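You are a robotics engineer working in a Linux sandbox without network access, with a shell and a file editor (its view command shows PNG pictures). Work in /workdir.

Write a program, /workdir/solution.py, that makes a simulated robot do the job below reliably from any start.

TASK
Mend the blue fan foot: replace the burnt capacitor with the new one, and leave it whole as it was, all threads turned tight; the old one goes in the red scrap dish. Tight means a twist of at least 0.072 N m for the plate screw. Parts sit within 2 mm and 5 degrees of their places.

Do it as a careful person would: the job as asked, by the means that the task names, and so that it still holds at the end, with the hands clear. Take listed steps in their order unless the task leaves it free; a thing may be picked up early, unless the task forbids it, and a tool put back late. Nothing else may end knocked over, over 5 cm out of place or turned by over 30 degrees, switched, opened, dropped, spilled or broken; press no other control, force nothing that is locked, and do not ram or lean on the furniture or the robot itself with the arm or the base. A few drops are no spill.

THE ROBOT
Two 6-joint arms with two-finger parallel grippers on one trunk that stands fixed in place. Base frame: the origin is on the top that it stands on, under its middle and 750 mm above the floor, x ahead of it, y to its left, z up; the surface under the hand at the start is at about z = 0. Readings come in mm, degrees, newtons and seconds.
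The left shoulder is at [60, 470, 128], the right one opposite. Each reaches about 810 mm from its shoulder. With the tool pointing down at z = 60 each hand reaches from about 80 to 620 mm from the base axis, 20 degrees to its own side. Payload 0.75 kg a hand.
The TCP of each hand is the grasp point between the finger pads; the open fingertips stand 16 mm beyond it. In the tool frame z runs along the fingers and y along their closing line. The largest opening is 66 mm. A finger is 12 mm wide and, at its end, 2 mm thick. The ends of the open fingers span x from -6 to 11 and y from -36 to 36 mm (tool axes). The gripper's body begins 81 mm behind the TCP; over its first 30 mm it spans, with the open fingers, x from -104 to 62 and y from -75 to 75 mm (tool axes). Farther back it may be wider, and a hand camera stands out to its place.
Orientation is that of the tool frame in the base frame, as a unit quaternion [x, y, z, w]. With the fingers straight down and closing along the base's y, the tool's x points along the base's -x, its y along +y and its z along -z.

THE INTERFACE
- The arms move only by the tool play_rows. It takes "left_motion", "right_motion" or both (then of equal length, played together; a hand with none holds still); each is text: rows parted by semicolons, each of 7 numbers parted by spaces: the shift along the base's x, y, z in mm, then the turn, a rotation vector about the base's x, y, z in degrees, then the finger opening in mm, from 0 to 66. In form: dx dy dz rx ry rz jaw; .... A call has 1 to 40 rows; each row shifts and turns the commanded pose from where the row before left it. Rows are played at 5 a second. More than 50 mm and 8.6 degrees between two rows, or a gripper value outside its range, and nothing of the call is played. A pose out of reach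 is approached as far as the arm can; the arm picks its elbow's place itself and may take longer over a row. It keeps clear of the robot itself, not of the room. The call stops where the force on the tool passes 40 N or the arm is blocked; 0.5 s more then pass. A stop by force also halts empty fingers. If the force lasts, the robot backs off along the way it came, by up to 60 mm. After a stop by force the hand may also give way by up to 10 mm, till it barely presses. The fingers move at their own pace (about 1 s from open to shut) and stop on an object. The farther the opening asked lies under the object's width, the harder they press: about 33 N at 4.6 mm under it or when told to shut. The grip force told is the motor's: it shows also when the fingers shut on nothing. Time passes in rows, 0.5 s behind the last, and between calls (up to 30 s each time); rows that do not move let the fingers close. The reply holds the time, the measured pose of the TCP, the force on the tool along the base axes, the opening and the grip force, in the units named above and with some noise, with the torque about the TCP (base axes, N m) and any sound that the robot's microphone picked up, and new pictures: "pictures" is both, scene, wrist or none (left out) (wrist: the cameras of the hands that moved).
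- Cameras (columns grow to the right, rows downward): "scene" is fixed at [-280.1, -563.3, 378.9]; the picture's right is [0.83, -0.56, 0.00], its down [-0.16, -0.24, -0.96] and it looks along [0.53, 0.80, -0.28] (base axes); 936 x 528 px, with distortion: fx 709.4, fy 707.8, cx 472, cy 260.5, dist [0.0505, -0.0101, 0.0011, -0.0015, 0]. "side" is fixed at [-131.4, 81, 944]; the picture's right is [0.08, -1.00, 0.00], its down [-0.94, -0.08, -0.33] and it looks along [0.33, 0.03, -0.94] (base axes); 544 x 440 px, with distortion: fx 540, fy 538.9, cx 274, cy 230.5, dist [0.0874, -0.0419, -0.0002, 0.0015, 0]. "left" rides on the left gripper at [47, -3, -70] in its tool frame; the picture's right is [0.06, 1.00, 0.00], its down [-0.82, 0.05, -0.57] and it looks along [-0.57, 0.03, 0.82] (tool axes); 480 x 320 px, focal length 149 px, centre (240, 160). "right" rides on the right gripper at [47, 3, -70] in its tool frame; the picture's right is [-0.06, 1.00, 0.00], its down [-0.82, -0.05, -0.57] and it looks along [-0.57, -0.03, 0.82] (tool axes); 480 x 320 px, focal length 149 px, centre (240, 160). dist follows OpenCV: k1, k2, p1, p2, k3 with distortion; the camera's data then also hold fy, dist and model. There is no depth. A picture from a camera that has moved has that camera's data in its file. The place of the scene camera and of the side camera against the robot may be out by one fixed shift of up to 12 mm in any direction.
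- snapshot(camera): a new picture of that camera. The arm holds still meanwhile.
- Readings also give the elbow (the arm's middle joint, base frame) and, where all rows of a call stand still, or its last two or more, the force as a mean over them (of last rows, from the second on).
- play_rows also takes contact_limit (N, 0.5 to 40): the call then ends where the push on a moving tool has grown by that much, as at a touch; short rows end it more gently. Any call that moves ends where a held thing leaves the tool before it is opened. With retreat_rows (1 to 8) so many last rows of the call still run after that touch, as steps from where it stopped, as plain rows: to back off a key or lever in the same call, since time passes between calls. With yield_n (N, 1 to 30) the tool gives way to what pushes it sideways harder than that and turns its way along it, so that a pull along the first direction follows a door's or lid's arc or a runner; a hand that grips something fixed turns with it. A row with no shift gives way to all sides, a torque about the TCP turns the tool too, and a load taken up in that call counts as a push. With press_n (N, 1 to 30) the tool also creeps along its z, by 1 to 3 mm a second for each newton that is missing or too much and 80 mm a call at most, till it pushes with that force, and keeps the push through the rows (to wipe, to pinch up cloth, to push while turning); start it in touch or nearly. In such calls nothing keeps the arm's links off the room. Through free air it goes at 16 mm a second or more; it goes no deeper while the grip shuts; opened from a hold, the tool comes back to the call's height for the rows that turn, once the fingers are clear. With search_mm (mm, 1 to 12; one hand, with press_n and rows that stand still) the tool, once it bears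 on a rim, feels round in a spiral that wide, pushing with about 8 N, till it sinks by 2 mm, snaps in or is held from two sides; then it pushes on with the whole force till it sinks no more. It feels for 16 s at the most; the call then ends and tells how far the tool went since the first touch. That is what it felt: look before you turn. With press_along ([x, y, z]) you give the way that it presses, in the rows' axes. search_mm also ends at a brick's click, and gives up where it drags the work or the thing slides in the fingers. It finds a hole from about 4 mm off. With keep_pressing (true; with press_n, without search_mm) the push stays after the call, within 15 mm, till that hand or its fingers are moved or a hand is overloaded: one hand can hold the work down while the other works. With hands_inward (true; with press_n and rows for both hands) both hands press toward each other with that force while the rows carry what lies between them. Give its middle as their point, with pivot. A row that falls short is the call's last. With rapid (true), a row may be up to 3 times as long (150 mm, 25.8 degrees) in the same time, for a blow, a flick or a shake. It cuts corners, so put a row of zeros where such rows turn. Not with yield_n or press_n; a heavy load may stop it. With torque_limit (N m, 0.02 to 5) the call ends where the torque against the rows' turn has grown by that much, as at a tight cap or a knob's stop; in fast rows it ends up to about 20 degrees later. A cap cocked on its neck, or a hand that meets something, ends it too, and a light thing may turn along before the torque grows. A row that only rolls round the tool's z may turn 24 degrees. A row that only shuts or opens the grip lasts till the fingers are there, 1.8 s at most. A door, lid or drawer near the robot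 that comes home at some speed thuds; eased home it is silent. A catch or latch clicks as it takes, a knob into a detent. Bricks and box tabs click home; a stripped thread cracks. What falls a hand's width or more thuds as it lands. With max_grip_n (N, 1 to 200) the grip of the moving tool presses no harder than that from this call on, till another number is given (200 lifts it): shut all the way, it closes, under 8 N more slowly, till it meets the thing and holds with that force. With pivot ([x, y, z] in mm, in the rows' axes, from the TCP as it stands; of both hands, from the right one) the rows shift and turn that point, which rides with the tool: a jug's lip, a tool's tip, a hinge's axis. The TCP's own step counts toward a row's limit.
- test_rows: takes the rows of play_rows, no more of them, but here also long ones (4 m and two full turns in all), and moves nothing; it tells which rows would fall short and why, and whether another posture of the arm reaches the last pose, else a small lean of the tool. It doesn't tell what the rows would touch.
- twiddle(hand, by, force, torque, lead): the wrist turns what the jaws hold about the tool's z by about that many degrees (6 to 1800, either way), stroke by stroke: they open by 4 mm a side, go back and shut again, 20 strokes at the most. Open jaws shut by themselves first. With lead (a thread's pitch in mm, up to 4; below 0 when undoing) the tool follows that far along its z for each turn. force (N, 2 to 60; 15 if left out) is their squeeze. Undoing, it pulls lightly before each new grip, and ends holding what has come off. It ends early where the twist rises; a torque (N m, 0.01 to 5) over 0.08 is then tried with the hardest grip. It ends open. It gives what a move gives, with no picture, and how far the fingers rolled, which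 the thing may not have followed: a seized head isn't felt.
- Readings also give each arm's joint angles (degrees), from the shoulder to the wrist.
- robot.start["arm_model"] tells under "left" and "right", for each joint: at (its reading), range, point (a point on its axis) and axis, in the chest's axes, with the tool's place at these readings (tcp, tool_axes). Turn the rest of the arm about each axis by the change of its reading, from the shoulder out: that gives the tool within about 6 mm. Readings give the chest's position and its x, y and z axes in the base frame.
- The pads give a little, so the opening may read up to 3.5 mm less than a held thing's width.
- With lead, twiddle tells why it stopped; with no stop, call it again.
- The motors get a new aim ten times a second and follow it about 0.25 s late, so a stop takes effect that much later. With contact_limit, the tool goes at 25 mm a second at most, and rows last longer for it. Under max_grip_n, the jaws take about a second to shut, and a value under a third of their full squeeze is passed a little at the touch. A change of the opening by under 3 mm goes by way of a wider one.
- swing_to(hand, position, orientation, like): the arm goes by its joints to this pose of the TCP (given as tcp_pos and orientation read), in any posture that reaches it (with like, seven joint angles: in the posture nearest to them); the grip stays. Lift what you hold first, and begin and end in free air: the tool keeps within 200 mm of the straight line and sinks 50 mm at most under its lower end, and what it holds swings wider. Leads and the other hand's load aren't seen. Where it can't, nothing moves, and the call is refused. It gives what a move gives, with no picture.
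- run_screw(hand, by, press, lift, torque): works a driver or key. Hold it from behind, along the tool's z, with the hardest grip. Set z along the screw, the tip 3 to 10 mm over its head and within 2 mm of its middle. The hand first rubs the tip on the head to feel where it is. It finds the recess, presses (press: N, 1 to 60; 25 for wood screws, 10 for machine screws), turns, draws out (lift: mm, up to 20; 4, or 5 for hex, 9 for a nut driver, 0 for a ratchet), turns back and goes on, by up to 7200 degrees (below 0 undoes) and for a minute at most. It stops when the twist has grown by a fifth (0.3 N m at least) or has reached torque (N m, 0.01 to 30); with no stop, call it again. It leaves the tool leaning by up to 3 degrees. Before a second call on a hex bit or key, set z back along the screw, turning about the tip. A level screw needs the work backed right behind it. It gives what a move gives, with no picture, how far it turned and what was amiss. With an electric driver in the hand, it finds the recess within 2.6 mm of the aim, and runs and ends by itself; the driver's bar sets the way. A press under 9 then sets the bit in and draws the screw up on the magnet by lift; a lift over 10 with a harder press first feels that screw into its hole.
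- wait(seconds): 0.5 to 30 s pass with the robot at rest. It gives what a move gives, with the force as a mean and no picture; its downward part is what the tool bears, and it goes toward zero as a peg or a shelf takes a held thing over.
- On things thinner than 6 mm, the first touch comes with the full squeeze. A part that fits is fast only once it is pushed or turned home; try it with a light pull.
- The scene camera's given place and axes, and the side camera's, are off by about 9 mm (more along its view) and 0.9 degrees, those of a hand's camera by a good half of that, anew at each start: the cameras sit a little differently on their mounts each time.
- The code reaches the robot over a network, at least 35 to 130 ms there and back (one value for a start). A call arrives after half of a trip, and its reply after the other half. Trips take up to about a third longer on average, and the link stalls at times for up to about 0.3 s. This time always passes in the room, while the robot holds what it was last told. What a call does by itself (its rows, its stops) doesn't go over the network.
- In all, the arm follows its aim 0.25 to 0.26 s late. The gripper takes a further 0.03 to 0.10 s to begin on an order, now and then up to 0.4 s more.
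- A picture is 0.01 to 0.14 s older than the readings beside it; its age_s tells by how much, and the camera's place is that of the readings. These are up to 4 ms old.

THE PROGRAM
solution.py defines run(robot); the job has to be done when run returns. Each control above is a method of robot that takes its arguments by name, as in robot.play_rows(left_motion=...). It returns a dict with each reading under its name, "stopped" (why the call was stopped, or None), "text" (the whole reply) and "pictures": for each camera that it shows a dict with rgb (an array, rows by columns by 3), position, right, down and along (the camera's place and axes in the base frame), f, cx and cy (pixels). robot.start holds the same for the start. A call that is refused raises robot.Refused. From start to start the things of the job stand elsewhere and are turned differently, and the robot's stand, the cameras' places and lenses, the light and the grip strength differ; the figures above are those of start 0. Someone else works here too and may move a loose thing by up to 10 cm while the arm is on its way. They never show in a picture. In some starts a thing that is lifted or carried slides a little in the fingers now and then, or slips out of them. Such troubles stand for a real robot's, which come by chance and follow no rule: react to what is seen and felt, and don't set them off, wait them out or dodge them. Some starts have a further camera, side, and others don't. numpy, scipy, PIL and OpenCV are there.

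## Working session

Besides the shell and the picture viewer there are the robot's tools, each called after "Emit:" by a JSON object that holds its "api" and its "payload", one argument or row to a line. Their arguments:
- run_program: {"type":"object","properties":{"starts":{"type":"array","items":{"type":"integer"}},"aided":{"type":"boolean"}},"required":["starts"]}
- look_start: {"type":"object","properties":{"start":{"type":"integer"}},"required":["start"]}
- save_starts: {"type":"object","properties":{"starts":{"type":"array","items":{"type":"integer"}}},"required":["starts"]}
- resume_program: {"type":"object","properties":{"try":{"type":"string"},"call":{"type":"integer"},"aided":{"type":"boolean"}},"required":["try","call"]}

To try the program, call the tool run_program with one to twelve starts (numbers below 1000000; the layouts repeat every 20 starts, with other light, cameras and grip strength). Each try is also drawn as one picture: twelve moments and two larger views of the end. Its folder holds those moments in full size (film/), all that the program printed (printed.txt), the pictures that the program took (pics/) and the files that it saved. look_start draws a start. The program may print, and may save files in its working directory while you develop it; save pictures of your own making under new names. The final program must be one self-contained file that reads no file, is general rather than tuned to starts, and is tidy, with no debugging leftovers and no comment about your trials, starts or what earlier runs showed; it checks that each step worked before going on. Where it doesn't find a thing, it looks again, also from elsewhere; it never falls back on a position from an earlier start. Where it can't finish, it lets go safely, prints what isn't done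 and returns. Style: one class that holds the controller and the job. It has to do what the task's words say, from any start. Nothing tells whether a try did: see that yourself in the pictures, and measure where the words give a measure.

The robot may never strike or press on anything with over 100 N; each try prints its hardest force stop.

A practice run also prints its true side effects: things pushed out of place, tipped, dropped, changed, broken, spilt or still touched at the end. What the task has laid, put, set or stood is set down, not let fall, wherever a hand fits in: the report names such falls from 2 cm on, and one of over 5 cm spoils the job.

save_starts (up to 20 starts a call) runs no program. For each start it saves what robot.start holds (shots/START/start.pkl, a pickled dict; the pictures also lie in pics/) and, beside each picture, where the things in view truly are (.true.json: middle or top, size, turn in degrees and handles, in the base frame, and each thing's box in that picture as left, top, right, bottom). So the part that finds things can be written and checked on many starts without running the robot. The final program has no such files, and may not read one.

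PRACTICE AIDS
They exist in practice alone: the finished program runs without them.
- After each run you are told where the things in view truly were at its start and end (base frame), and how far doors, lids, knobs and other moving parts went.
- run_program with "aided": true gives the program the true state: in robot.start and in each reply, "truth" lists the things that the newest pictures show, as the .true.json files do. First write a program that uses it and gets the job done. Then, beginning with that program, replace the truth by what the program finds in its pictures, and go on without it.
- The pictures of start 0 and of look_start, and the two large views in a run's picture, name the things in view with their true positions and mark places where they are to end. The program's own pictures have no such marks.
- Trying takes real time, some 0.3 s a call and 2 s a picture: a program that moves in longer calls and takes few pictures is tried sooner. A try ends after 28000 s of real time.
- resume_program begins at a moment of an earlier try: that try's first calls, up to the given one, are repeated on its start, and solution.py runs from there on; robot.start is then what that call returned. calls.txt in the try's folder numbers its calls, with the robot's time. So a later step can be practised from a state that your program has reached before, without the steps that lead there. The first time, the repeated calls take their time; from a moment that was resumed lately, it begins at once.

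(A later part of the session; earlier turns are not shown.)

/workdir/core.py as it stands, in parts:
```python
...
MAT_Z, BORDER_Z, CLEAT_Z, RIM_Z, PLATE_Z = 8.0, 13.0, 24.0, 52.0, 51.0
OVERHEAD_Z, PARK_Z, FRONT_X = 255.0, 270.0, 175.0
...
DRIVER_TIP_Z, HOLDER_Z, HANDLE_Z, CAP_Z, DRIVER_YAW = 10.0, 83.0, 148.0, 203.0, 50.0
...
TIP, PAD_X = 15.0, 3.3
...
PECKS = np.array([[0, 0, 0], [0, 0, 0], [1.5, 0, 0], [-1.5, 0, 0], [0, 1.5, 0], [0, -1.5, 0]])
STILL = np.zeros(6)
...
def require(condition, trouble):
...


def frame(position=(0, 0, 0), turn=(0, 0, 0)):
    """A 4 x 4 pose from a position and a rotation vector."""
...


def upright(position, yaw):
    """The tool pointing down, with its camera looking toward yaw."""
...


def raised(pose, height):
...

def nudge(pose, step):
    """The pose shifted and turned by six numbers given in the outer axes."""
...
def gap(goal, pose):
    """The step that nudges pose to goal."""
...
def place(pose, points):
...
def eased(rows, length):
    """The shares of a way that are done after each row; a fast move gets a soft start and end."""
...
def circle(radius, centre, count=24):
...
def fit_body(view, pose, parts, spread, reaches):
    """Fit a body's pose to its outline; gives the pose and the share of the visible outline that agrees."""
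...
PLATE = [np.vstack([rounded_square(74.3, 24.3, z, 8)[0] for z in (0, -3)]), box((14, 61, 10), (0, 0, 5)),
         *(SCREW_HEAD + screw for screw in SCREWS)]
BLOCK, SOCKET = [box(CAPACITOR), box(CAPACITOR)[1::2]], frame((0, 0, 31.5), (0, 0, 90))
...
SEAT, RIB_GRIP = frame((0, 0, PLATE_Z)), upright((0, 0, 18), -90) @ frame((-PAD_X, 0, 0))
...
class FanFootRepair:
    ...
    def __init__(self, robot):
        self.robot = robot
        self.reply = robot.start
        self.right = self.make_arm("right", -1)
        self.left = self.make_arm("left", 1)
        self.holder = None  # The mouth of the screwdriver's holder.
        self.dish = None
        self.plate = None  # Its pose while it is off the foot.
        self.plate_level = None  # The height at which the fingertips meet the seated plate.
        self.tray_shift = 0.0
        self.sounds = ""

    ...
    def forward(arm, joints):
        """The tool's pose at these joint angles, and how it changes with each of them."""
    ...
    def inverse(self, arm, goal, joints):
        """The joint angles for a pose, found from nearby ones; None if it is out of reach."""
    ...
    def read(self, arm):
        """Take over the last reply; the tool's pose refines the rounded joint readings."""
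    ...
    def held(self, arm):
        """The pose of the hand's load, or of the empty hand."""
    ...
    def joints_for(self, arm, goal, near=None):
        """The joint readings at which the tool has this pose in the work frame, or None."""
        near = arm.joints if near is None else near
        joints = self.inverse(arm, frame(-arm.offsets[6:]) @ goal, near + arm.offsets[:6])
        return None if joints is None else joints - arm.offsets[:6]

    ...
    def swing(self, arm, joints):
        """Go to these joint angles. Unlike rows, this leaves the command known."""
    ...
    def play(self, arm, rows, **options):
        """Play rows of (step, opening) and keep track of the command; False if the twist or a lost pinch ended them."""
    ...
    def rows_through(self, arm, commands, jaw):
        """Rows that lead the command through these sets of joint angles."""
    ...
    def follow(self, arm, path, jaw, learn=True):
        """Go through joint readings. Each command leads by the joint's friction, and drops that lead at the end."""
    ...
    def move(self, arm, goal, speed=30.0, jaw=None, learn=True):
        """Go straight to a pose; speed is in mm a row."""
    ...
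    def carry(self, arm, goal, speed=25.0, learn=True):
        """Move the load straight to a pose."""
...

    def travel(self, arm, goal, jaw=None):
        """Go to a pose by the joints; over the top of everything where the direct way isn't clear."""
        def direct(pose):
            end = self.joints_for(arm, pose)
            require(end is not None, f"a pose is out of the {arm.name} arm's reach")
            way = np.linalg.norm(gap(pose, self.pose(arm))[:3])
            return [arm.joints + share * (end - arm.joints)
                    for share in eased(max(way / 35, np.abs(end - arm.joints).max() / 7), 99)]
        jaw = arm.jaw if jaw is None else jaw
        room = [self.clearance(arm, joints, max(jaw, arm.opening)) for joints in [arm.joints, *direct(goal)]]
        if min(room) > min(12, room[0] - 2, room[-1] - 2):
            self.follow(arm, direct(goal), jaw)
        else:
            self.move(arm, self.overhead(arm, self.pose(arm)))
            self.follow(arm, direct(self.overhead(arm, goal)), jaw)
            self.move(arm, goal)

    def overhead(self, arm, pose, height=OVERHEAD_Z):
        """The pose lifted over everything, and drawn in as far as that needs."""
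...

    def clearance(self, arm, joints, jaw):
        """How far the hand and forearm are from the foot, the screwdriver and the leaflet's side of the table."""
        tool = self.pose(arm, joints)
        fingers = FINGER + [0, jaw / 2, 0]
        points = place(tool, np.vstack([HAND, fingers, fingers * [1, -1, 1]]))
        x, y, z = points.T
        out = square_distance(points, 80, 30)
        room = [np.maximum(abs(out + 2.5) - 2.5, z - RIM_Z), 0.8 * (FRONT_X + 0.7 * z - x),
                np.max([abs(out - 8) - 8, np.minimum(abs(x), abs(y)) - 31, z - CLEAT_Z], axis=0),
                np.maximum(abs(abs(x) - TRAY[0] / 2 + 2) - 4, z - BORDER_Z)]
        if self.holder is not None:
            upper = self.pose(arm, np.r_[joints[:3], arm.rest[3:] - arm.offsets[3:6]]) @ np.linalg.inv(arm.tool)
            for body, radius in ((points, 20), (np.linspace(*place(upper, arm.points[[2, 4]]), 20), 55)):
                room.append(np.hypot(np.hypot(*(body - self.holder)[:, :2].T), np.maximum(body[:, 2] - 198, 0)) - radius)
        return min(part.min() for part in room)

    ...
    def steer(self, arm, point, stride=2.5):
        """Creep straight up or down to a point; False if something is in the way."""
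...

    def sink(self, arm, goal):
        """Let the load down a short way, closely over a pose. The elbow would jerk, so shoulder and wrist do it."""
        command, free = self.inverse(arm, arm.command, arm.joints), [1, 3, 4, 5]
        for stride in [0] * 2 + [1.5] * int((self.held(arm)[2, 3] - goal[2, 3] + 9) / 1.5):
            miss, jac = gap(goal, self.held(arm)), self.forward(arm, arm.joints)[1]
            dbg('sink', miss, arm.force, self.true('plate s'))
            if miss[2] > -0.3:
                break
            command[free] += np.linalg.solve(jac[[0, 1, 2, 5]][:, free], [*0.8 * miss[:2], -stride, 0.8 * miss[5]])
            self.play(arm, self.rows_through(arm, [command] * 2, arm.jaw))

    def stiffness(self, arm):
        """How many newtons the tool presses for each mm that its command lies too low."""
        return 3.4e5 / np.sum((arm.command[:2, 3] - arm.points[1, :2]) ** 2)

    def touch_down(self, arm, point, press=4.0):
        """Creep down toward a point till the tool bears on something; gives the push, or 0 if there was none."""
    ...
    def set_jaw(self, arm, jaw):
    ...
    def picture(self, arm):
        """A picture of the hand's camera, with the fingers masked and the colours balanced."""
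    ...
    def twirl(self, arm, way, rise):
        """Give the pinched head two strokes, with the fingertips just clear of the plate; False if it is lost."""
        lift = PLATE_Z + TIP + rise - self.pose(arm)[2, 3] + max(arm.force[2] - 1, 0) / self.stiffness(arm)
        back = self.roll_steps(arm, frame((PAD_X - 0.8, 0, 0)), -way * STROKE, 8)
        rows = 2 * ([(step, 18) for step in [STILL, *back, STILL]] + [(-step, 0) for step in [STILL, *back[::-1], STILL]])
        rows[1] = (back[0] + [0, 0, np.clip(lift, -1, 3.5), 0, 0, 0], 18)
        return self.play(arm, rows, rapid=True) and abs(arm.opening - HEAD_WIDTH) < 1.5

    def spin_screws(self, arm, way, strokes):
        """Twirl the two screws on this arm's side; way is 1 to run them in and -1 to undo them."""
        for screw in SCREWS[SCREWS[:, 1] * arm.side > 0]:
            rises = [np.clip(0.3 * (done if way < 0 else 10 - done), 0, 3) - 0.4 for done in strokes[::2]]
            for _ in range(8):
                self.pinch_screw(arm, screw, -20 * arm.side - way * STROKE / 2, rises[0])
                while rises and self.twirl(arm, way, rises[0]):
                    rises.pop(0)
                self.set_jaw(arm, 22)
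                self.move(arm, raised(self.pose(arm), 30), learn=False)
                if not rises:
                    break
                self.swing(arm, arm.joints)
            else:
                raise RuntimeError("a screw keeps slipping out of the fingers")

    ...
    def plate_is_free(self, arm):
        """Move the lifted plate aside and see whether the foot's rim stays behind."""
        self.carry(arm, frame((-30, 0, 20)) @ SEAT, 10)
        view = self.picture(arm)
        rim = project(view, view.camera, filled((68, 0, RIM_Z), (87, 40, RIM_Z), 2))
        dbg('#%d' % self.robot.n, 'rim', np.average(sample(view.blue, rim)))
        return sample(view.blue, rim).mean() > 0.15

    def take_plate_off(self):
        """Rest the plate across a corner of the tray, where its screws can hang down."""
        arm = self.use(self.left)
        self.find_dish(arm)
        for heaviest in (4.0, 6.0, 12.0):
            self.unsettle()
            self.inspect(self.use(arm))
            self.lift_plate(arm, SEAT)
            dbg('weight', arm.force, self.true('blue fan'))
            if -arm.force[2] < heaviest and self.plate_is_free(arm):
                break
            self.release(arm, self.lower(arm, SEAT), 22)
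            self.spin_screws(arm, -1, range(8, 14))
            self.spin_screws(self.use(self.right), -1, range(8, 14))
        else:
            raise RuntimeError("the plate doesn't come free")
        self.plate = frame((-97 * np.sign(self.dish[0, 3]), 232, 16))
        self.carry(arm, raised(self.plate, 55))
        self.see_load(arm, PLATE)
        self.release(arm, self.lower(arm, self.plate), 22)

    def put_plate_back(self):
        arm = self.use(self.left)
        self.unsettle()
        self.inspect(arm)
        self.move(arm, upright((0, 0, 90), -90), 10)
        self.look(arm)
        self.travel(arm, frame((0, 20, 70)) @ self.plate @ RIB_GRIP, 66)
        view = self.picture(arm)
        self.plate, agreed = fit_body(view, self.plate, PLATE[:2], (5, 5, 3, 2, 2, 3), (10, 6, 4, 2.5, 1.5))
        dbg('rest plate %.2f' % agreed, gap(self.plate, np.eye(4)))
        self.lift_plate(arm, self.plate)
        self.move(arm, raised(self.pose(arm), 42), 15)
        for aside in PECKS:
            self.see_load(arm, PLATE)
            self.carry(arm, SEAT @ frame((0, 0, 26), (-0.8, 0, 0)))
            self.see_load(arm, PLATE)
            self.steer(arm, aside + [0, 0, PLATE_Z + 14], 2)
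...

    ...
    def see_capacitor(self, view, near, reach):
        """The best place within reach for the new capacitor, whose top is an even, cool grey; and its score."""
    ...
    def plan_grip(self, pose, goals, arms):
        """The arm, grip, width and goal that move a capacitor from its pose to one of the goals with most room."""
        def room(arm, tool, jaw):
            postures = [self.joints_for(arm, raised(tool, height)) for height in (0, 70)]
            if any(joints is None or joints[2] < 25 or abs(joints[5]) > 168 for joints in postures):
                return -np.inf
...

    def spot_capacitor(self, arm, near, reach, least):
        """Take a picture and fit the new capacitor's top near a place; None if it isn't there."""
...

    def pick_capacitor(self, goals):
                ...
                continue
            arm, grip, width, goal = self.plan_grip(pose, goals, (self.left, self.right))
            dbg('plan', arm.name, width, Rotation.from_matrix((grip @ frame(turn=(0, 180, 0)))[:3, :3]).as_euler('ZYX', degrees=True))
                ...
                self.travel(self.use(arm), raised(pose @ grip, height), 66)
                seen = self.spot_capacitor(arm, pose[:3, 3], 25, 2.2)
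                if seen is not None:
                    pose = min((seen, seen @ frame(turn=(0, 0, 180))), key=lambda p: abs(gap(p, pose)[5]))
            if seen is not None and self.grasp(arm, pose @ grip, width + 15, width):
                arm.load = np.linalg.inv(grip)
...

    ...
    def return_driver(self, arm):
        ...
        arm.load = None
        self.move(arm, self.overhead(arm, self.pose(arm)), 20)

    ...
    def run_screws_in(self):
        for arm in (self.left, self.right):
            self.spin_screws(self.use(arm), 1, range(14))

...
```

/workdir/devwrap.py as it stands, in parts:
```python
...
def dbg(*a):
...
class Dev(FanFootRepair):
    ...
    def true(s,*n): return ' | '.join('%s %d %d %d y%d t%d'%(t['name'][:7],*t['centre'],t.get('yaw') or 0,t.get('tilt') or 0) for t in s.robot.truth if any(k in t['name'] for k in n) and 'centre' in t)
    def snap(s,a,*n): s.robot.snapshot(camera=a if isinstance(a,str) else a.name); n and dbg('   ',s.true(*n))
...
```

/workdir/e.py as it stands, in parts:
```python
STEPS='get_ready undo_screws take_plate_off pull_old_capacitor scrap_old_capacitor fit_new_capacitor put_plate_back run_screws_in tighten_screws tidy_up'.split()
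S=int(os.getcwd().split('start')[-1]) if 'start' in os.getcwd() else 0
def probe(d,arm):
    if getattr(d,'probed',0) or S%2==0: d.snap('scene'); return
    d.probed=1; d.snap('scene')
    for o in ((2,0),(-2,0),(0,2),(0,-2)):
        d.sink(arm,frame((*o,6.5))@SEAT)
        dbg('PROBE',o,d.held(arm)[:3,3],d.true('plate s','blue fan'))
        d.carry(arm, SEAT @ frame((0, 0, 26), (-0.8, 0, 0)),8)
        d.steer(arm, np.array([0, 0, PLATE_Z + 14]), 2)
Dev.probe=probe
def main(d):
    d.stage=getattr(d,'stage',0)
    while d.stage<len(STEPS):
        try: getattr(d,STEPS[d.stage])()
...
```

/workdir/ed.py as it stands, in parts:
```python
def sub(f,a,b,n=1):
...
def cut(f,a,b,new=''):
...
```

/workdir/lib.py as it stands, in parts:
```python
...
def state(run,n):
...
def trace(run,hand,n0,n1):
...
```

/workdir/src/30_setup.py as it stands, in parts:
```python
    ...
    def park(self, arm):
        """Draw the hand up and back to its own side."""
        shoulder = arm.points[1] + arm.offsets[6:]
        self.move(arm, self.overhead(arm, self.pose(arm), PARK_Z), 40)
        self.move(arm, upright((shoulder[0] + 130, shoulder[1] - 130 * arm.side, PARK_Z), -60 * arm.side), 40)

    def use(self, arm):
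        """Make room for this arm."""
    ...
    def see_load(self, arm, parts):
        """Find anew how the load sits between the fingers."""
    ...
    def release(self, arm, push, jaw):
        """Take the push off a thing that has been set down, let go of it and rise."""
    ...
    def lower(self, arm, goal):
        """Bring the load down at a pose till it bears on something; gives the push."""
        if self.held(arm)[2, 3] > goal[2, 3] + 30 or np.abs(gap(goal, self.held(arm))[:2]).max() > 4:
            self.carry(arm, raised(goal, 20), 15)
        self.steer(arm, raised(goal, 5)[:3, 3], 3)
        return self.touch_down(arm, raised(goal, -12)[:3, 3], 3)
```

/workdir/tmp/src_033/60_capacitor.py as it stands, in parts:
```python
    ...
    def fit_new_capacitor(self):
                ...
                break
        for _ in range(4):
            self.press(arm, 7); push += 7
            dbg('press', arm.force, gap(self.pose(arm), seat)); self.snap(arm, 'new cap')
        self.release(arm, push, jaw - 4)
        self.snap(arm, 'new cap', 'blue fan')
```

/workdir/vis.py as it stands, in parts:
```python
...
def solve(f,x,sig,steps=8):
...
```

```bash
cd /workdir && cat > tmp/e1.py <<'E'
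from ed import *
sub('10_arm.py','''        near = arm.joints if near is None else near
''','''        if near is None:
            near = min((np.array([70.0, 20, 80, 0, 80, roll]) for roll in (-135, -45, 45, 135)),
                       key=lambda joints: np.linalg.norm(gap(goal, self.pose(arm, joints))[3:]))
''')
cut('10_arm.py','    def travel(','    def clearance(','''    def overhead(self, arm, joints, height):
        """These joint readings with the hand lifted to a height; it is drawn in and righted as far as that needs."""
        unrolled = joints * [1, 1, 1, 1, 1, 0]
        pose = self.pose(arm, unrolled)
        inward = (arm.points[1] + arm.offsets[6:] - pose[:3, 3]) * [0.3, 0.3, 0]
        relief = np.r_[inward, np.degrees(np.cross(pose[:3, 2], [0, 0, -1]))]
        for share in np.linspace(0, 1, 11) if height > pose[2, 3] + 5 else ():
            found = self.joints_for(arm, nudge(raised(pose, height - pose[2, 3]), share * relief), unrolled)
            if found is not None and found[2] > 20:
                return np.r_[found[:5], joints[5]]
        return joints

    def travel(self, arm, goal, jaw=None, heights=(0, 130, 190, OVERHEAD_Z)):
        """Go to a pose by the joints, at the lowest of these heights at which the way is clear."""
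        end, jaw = self.joints_for(arm, goal), arm.jaw if jaw is None else jaw
        require(end is not None, f"a pose is out of the {arm.name} arm's reach")
        for height in heights:
            path = [arm.joints]
            for stop in (self.overhead(arm, arm.joints, height), self.overhead(arm, end, height), end):
                last = path[-1]
                way = np.linalg.norm(gap(self.pose(arm, stop), self.pose(arm, last))[:3])
                if way > 0.01 or len(path) == 1 and stop is end:
                    rows = max(way / 35, np.abs(stop - last).max() / 7)
                    path += [last + share * (stop - last) for share in eased(rows, 99)]
            room = [self.clearance(arm, joints, max(jaw, arm.opening)) for joints in path]
            if min(room) > min(12, room[0] - 2, room[-1] - 2):
                break
        self.follow(arm, path[1:], jaw)

''')
cut('10_arm.py','    def sink(','    def stiffness(','''    def swirl(self, arm, point, radius):
        """Swing the load from the wrist in a shrinking spiral that ends over a point."""
        spiral = np.tile(circle(radius, 0, 8), (5, 1)) * np.linspace(1, 0, 40)[:, None] + point - self.held(arm)[:3, 3]
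        commands = np.tile(self.inverse(arm, arm.command, arm.joints), (len(spiral), 1))
        commands[:, 3:5] += np.linalg.solve(self.forward(arm, arm.joints)[1][:2, 3:5], spiral[:, :2].T).T
        self.play(arm, self.rows_through(arm, commands, arm.jaw))

''')
sub('30_setup.py','''        self.move(arm, self.overhead(arm, self.pose(arm), PARK_Z), 40)
        self.move(arm, upright((shoulder[0] + 130, shoulder[1] - 130 * arm.side, PARK_Z), -60 * arm.side), 40)
''','''        goal = upright((shoulder[0] + 130, shoulder[1] - 130 * arm.side, PARK_Z), -60 * arm.side)
        self.travel(arm, goal, heights=[PARK_Z])
''')
sub('30_setup.py','''        if self.held(arm)[2, 3] > goal[2, 3] + 30 or np.abs(gap(goal, self.held(arm))[:2]).max() > 4:
            self.carry(arm, raised(goal, 20), 15)
''','''        self.carry(arm, raised(goal, 20), 15)
''')
sub('70_driver.py','self.move(arm, self.overhead(arm, self.pose(arm)), 20)','self.move(arm, raised(self.pose(arm), OVERHEAD_Z - HANDLE_Z), 20)')
sub('40_screws.py','''        lift = PLATE_Z + TIP + rise - self.pose(arm)[2, 3] + max(arm.force[2] - 1, 0) / self.stiffness(arm)
''','''        clear = self.pose(arm)[2, 3] - TIP - PLATE_Z
        lift = 1.5 if clear < -0.2 and arm.force[2] > 3.5 else np.clip(0.5 * (rise - clear), -1, 0.5)
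''')
sub('40_screws.py','np.clip(lift, -1, 3.5)','lift')
sub('40_screws.py','''        rows = 2 * ([(step, 18) for step in [STILL, *back, STILL]] + [(-step, 0) for step in [STILL, *back[::-1], STILL]])
''','''        steps = [STILL, *back, STILL]
        rows = 2 * ([(step, 18) for step in steps] + [(-step, 0) for step in steps[::-1]])
''')
sub('40_screws.py','10 - done), 0, 3) - 0.4','10 - done), 0, 1.5) - 0.4')
sub('40_screws.py','''                self.set_jaw(arm, 22)
                self.move(arm, raised(self.pose(arm), 30), learn=False)
                if not rises:
                    break
                self.swing(arm, arm.joints)
''','''                self.set_jaw(arm, 22 if arm.opening > 2 else 0)
                self.move(arm, raised(self.pose(arm), 30), learn=False)
                self.swing(arm, arm.joints)
                if len(rises) <= (way > 0):
                    break
''')
sub('80_job.py','1, range(14))','1, range(12))')
sub('50_plate.py','frame((-30, 0, 20)) @ SEAT','frame((-22, 0, 20)) @ SEAT')
sub('50_plate.py','(4.0, 6.0, 12.0)','(4.4, 6.0, 12.0)')
sub('50_plate.py','''            self.release(arm, self.lower(arm, SEAT), 22)
''','''            self.carry(arm, raised(SEAT, 20), 10)
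            self.seat_plate(arm)
''')
sub('50_plate.py','''    def take_plate_off(''','''    def seat_plate(self, arm):
        """Let the plate down into the rim. Swirling it drags the tip of each screw into its boss."""
        middle = SEAT[:3, 3]
        self.steer(arm, middle + [0, 0, 10], 2)
        self.steer(arm, middle + [0, 0, 6], 1.2)
        dbg('seat', self.held(arm)[:3, 3], self.true('plate s', 'blue f'))
        for radius in (2.5, 4.5):
            self.swirl(arm, middle, radius)
            dbg('seat', self.held(arm)[:3, 3], self.true('plate s', 'blue f'))
        push = self.touch_down(arm, middle - [0, 0, 8], 3)
        dbg('seat', self.held(arm)[:3, 3], self.true('plate s', 'blue f'))
        self.swirl(arm, middle, 2.5)
        dbg('seat', self.held(arm)[:3, 3], self.true('plate s', 'blue f'))
        self.release(arm, push, 22)

    def take_plate_off(''')
cut('50_plate.py','        for aside in PECKS:\n            self.see_load','            self.plate = None','''        for _ in range(4):
            self.see_load(arm, PLATE)
            self.carry(arm, raised(SEAT, 24))
            self.see_load(arm, PLATE)
            self.probe(arm)
            self.seat_plate(arm)
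''')
sub('60_capacitor.py','''            if any(joints is None or joints[2] < 25 or abs(joints[5]) > 168 for joints in postures):''','''            if any(joints is None or abs(joints[2] - 82) > 57 or abs(joints[5]) > 168 for joints in postures):''')
cut('60_capacitor.py','    def spot_capacitor(','            arm, grip, width, goal =','''    def spot_capacitor(self, arm, near):
        """Take a picture and fit the new capacitor's top close to a pose; None if it isn't there."""
        view = self.picture(arm)
        pose, score = self.see_capacitor(view, near[:3, 3], 30)
        dbg('#%d' % self.robot.n, 'spot %.1f' % score, pose is not None and gap(pose, np.eye(4)))
        if score < 2.2:
            return None
        pose = min((pose, pose @ frame(turn=(0, 0, 180))), key=lambda p: abs(gap(p, near)[5]))
        pose, agreed = fit_body(view, pose, BLOCK[1:], (2, 2, 0.5, 0.1, 0.1, 5), (2.5, 1.5, 1.5))
        dbg('     fit %.2f' % agreed, gap(pose, np.eye(4)), self.true('new cap'))
        return pose if agreed * score > 1.5 else None

    def scout_capacitor(self, arm, x, y):
        """Look for the new capacitor round a place, then from straight above what seems to be it; None if it isn't."""
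        self.travel(self.use(arm), upright((x, y, OVERHEAD_Z if abs(y) > 100 else 170), -90 * arm.side), 66)
        pose, score = self.see_capacitor(self.picture(arm), (x, y), 150)
        dbg('#%d' % self.robot.n, 'scout %.1f' % score, pose is not None and gap(pose, np.eye(4)))
        for height in (150, OVERHEAD_Z) if score > 1.4 else ():
            above = upright((*pose[:2, 3], height), -90 * arm.side) @ frame((-40, 0, 0))
            joints = self.joints_for(arm, above)
            if joints is not None and self.clearance(arm, joints, 66) > 12:
                self.travel(arm, above)
                return self.spot_capacitor(arm, pose)
        return self.spot_capacitor(arm, pose) if score > 2.2 else None

    def pick_capacitor(self, goals):
        """Search the table for the new capacitor and pick it up; gives the arm and the goal that suits its grip."""
        for scout, x, y in 2 * ((self.left, 40, 130), (self.left, 110, 30), (self.right, 10, -150),
                                (self.right, 100, -60), (self.right, -20, -240), (self.left, 60, 230)):
            pose = self.scout_capacitor(scout, x, y)
            if pose is None:
                continue
''')
sub('60_capacitor.py','''                seen = self.spot_capacitor(arm, pose[:3, 3], 25, 2.2)
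                if seen is not None:
                    pose = min((seen, seen @ frame(turn=(0, 0, 180))), key=lambda p: abs(gap(p, pose)[5]))
''','''                seen = self.spot_capacitor(arm, pose)
                pose = pose if seen is None else seen
''')
E
PYTHONPATH=. python3 tmp/e1.py && python3 - <<'E'
s=open('e.py').read()
i=s.index('def probe'); j=s.index('Dev.probe')
s=s[:i]+'''def probe(d,arm):
    d.snap('scene')
    if getattr(d,'probed',0): return
    d.probed=1
    for o,c in (((2.5,0),(0,0)),((0,-2.5),(0,0)),((-2.5,0),(-1.3,0)),((0,2.5),(0,1.3))):
        d.steer(arm,np.r_[o,61],2); d.steer(arm,np.r_[o,57],1.2)
        dbg('PROBE',o,d.held(arm)[:3,3],d.true('plate s','blue fan'))
        for radius in (2.5,4.5):
            d.swirl(arm,np.r_[c,57],radius)
            dbg('PROBE',radius,d.held(arm)[:3,3],d.true('plate s','blue fan'))
        d.carry(arm, raised(SEAT,24),8)
'''+s[j:]
s=s.replace("S=int","STEPS=[s for s in STEPS if s.split('_')[0] in ('get','undo','take','put','run')]\nS=int",1) if 0 else s.replace("\nS=int","\nSTEPS=[s for s in STEPS if s.split('_')[0] in ('get','undo','take','put')]\nS=int",1)
open('e.py','w').write(s)
E
./mk.sh e.py; python3 chk.py core.py | grep -v dbg; cat > tmp/c.py <<'E'
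from lib import *
import time
for run,n in (('035_start247',319),('035_start248',347),('035_start248',2)):
  for r,j,a in trace(run,'right',n,n):
    st=pickle.loads(r['state']); j.__dict__.update(st); 
    j.follow=lambda arm,path,jaw: print([tuple(np.int32(j.pose(arm,q)[:3,3]).tolist()) for q in path][::2], path[-1])
    t=time.time(); j.park(j.right); j.park(j.left); j.travel(j.right,upright((0,-20,120),90)); print(time.time()-t)
j.__dict__.update(vars(state('035_start248',260)))
lay=[(-44,-193,171),(138,-94,53),(44,-147,30),(155,-95,160),(-44,-148,73),(135,-45,94),(152,-22,95),(63,-142,78),(-2,-199,70),(-47,-188,53),(-11,-210,84),(144,48,18),(-1,143,88),(-40,125,123),(149,8,136),(55,-124,135),(141,-91,153),(-35,-130,37),(-47,-112,38),(15,109,160)]
for i,(x,y,w) in enumerate(lay):
    t=time.time()
    arm,grip,width,goal=j.plan_grip(frame((x,y+70*(x>120),12.5+8*(x<120)),(0,0,w)),[SOCKET, SOCKET @ frame(turn=(0, 0, 180))],(j.left,j.right))
    print(i,arm.name,width,np.int32(Rotation.from_matrix((grip @ frame(turn=(0, 180, 0)))[:3, :3]).as_euler('ZYX', degrees=True)[:2].round()),'%.0f %.1fs'%(place(grip,(PAD_X,0,TIP-2))[2],time.time()-t),end='; ')
E
./py tmp/c.py
```

```text
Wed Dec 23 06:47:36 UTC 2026
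no attr {'probe', 'true'} | once ['get_ready', 'scrap_old_capacitor', 'pull_old_capacitor', 'run_screws_in', 'take_plate_off', 'tidy_up', 'put_plate_back', 'undo_screws', 'tighten_screws', 'fit_new_capacitor']
long [464, 704, 1064, 1179]
[(-1, 9, 76), (-4, 1, 129), (-9, -15, 188), (-17, -40, 244), (-21, -53, 266), (-16, -64, 274), (3, -117, 291), (12, -183, 298), (7, -246, 291), (-6, -290, 275), (-10, -300, 269)] [ 45.93 -32.22 111.23   1.43 102.05 -17.78]
[(4, 378, 272), (6, 377, 270)] [ 44.77 -32.76 111.44  -1.37 102.35 -15.23]
[(0, 10, 69), (2, 6, 85), (2, -4, 103), (0, -16, 116), (0, -20, 120)] [ 72.07  17.06  87.86   1.43  76.14 -21.64]
0.10826635360717773
[(-18, -228, 115), (-14, -220, 170), (-16, -223, 236), (-19, -229, 265), (-19, -231, 269), (-18, -235, 269), (-16, -240, 268), (-15, -244, 268), (-14, -249, 267), (-12, -254, 267), (-11, -259, 267), (-10, -264, 267), (-9, -269, 267), (-9, -274, 267), (-8, -279, 267), (-8, -283, 268), (-8, -288, 268), (-7, -293, 269), (-7, -295, 269)] [ 46.45 -32.46 111.42   3.00 100.02 -16.60]
[(25, 380, 272), (24, 380, 270)] [ 42.45 -32.45 111.39   0.79 101.31 -17.01]
[(-20, -230, 113), (-20, -230, 127), (-19, -228, 131), (-15, -217, 136), (-12, -203, 142), (-8, -188, 147), (-4, -173, 151), (-1, -158, 154), (0, -143, 156), (2, -127, 156), (3, -111, 155), (4, -96, 154), (5, -80, 151), (4, -64, 147), (3, -49, 142), (2, -34, 136), (0, -22, 131), (0, -19, 129), (0, -19, 123), (0, -19, 120)] [ 72.70  15.94  89.43   3.00  73.61 -20.34]
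0.15227484703063965
[(394, -470, 212), (395, -470, 256), (393, -470, 269), (370, -435, 274), (313, -381, 279), (251, -349, 277), (201, -340, 272), (190, -339, 269)] [ 45.01 -32.45 111.60  -0.01 100.90 -15.04]
[(336, 426, 290), (295, 385, 288), (243, 354, 281), (200, 341, 272), (190, 340, 269)] [ 44.99 -32.44 111.58  -0.01 100.90 -15.06]
[(394, -470, 210), (394, -470, 244), (393, -470, 254), (399, -437, 256), (401, -370, 258), (389, -301, 260), (362, -234, 261), (321, -171, 261), (267, -115, 261), (201, -70, 260), (125, -39, 258), (43, -22, 256), (5, -20, 255), (0, -17, 245), (-1, -12, 187), (0, -17, 133), (0, -20, 119)] [97.63 20.71 82.40  0.01 76.95  7.57]
0.11480569839477539
0 right 15.0 [0 0] 3 0.1s; 1 right 15.0 [0 0] 7 5.6s; 2 right 37.0 [90 30] 3 4.6s; 3 right 15.0 [0 0] 3 0.1s; 4 right 15.0 [0 0] 3 0.1s; 5 right 37.0 [-90   0] 3 4.1s; 6 left 15.0 [180   0] 3 0.5s; 7 right 15.0 [ 0 30] 3 2.3s; 8 right 37.0 [90 15] 3 2.1s; 9 right 15.0 [180   0] 3 0.1s; 10 right 15.0 [ 0 30] 3 5.4s; 11 left 15.0 [180   0] 7 1.4s; 12 left 15.0 [0 0] 3 0.0s; 13 left 15.0 [0 0] 3 0.0s; 14 left 15.0 [0 0] 3 0.7s; 15 right 15.0 [0 0] 3 0.1s; 16 right 15.0 [0 0] 3 3.4s; 17 right 15.0 [0 0] 3 0.1s; 18 right 15.0 [  0 -15] 3 3.7s; 19 left 37.0 [-90  15] 3 5.0s; 
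```

```bash
cd /workdir && ls && wc -l src/* && cat e.py && cat devwrap.py && cat mk.sh
```

```text
__pycache__
chk.py
core.py
dbg
dev.py
dev2.py
devwrap.py
e.py
ed.py
exp1.py
exp2.py
exp3.py
exp4.py
exp5.py
lib.py
mk.sh
mont.py
pics
plot.py
py
runs
shots
solution.py
src
src_034
start0
tmp
vis.py
  279 src/00_head.py
  242 src/10_arm.py
  166 src/20_sight.py
  109 src/30_setup.py
   46 src/40_screws.py
   90 src/50_plate.py
  166 src/60_capacitor.py
   88 src/70_driver.py
   31 src/80_job.py
    3 src/90_tail.py
 1220 total
STEPS='get_ready undo_screws take_plate_off pull_old_capacitor scrap_old_capacitor fit_new_capacitor put_plate_back run_screws_in tighten_screws tidy_up'.split()
STEPS=[s for s in STEPS if s.split('_')[0] in ('get','undo','take','put')]
S=int(os.getcwd().split('start')[-1]) if 'start' in os.getcwd() else 0
def probe(d,arm):
    d.snap('scene')
    if getattr(d,'probed',0): return
    d.probed=1
    for o,c in (((2.5,0),(0,0)),((0,-2.5),(0,0)),((-2.5,0),(-1.3,0)),((0,2.5),(0,1.3))):
        d.steer(arm,np.r_[o,61],2); d.steer(arm,np.r_[o,57],1.2)
        dbg('PROBE',o,d.held(arm)[:3,3],d.true('plate s','blue fan'))
        for radius in (2.5,4.5):
            d.swirl(arm,np.r_[c,57],radius)
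            dbg('PROBE',radius,d.held(arm)[:3,3],d.true('plate s','blue fan'))
        d.carry(arm, raised(SEAT,24),8)
Dev.probe=probe
def main(d):
    d.stage=getattr(d,'stage',0)
    while d.stage<len(STEPS):
        try: getattr(d,STEPS[d.stage])()
        except Exception:
            dbg('FAIL',' < '.join('%s:%d'%(f.name,f.lineno) for f in traceback.extract_tb(__import__('sys').exc_info()[2])[::-1]),traceback.format_exc().split('\n')[-2]); d.snap('scene'); d.snap('left'); d.snap('right','plate','capac','blue fan','driver'); return
        d.stage+=1; d.snap('scene'); dbg('#%d'%d.robot.n,'DONE',STEPS[d.stage-1],d.reply['t'],d.true('plate','capac','blue fan')); d.save()

# ---- development wrapper
import pickle, copy, time, os, traceback
def dbg(*a):
    with open('dbg.txt','a') as f: print(*a,file=f)
np.set_printoptions(precision=2, suppress=True, linewidth=200, floatmode='fixed')
class Proxy:
    def __init__(s, robot):
        s.r=robot; s.start=robot.start; s.Refused=robot.Refused; s.log=[robot.start]; s.job=None; s.n=0; s.truth=robot.start.get('truth',[])
    def __getattr__(s, name):
        f=getattr(s.r,name)
        def call(**k):
            if s.job is not None: s.log[-1]['state']=s.job.state()
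            rep=f(**k); s.n+=1
            rec=dict(rep); rec['call']=(name,k); rec['n']=s.n; s.log.append(rec)
            if rep.get('truth'): s.truth=rep['truth']
            ex=[l for l in rep['text'].split('\n') if not l.startswith(('left_','right_','chest','t:','left joints','right joints','taken','stops so far'))]
            if ex: dbg('  !',s.n,name,ex)
            return rep
        return call
class Dev(FanFootRepair):
    def __init__(s, robot, resume=None):
        p=Proxy(robot); super().__init__(p); p.job=s
        if resume:
            for name,n in resume:
                L=pickle.load(open(f'/workdir/runs/{name}/log.pkl','rb')); r=[r for r in L if r.get('n')==n][0]
                if abs([q['t'] for q in L if 't' in q and q.get('n',0)<=n][-1]-robot.start['t'])<3: break
            old=pickle.loads(r['state'])
            for k in ('left','right'): getattr(s,k).__dict__.update(old.pop(k).__dict__)
            s.__dict__.update(old); p.n=n; p.log[0]['n']=n
            if r is not L[-1]:
                prev=pickle.loads([q for q in L if q.get('n')==n-1][0]['state'])
                for k in ('left','right'): getattr(s,k).command=prev[k].command; getattr(s,k).jaw=prev[k].jaw
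    def state(s): return pickle.dumps({k:v for k,v in s.__dict__.items() if k not in('robot','reply')})
    def save(s):
        s.robot.log[-1]['state']=s.state(); pickle.dump(s.robot.log,open('log.pkl','wb'))
    def show(s,arm,tag=''):
        P=s.pose(arm)
        dbg('#%d'%s.robot.n,tag,'t',s.reply['t'],P[:3,3],Rotation.from_matrix((P@frame(turn=(0,180,0)))[:3,:3]).as_euler('zxy',degrees=True),'F',arm.force,'Mz',arm.moment[2],'o',arm.opening)
    def true(s,*n): return ' | '.join('%s %d %d %d y%d t%d'%(t['name'][:7],*t['centre'],t.get('yaw') or 0,t.get('tilt') or 0) for t in s.robot.truth if any(k in t['name'] for k in n) and 'centre' in t)
    def snap(s,a,*n): s.robot.snapshot(camera=a if isinstance(a,str) else a.name); n and dbg('   ',s.true(*n))
    def look(s,arm,*a,**k):
        v=super().look(arm,*a,**k); dbg('#%d'%s.robot.n,'look',arm.name,'%.2f'%v.agreed,v.surprise); return v
    def move(s,arm,goal,*a,**k):
        r=super().move(arm,goal,*a,**k)
        with open('moves.txt','a') as f: print('#%d'%s.robot.n,arm.name,goal[:3,3],gap(s.pose(arm),goal),arm.lead[:3],arm.force,file=f)
        return r
def run(robot):
    d=Dev(robot,globals().get('RESUME'))
    try: main(d)
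    finally: d.save()
#!/bin/bash
# mk.sh [experiment file]: build solution.py
cd /workdir
cat src/*.py > core.py
if [ -n "$1" ]; then cat core.py devwrap.py $1 > solution.py; else cp core.py solution.py; fi
python3 -m py_compile solution.py; date
```

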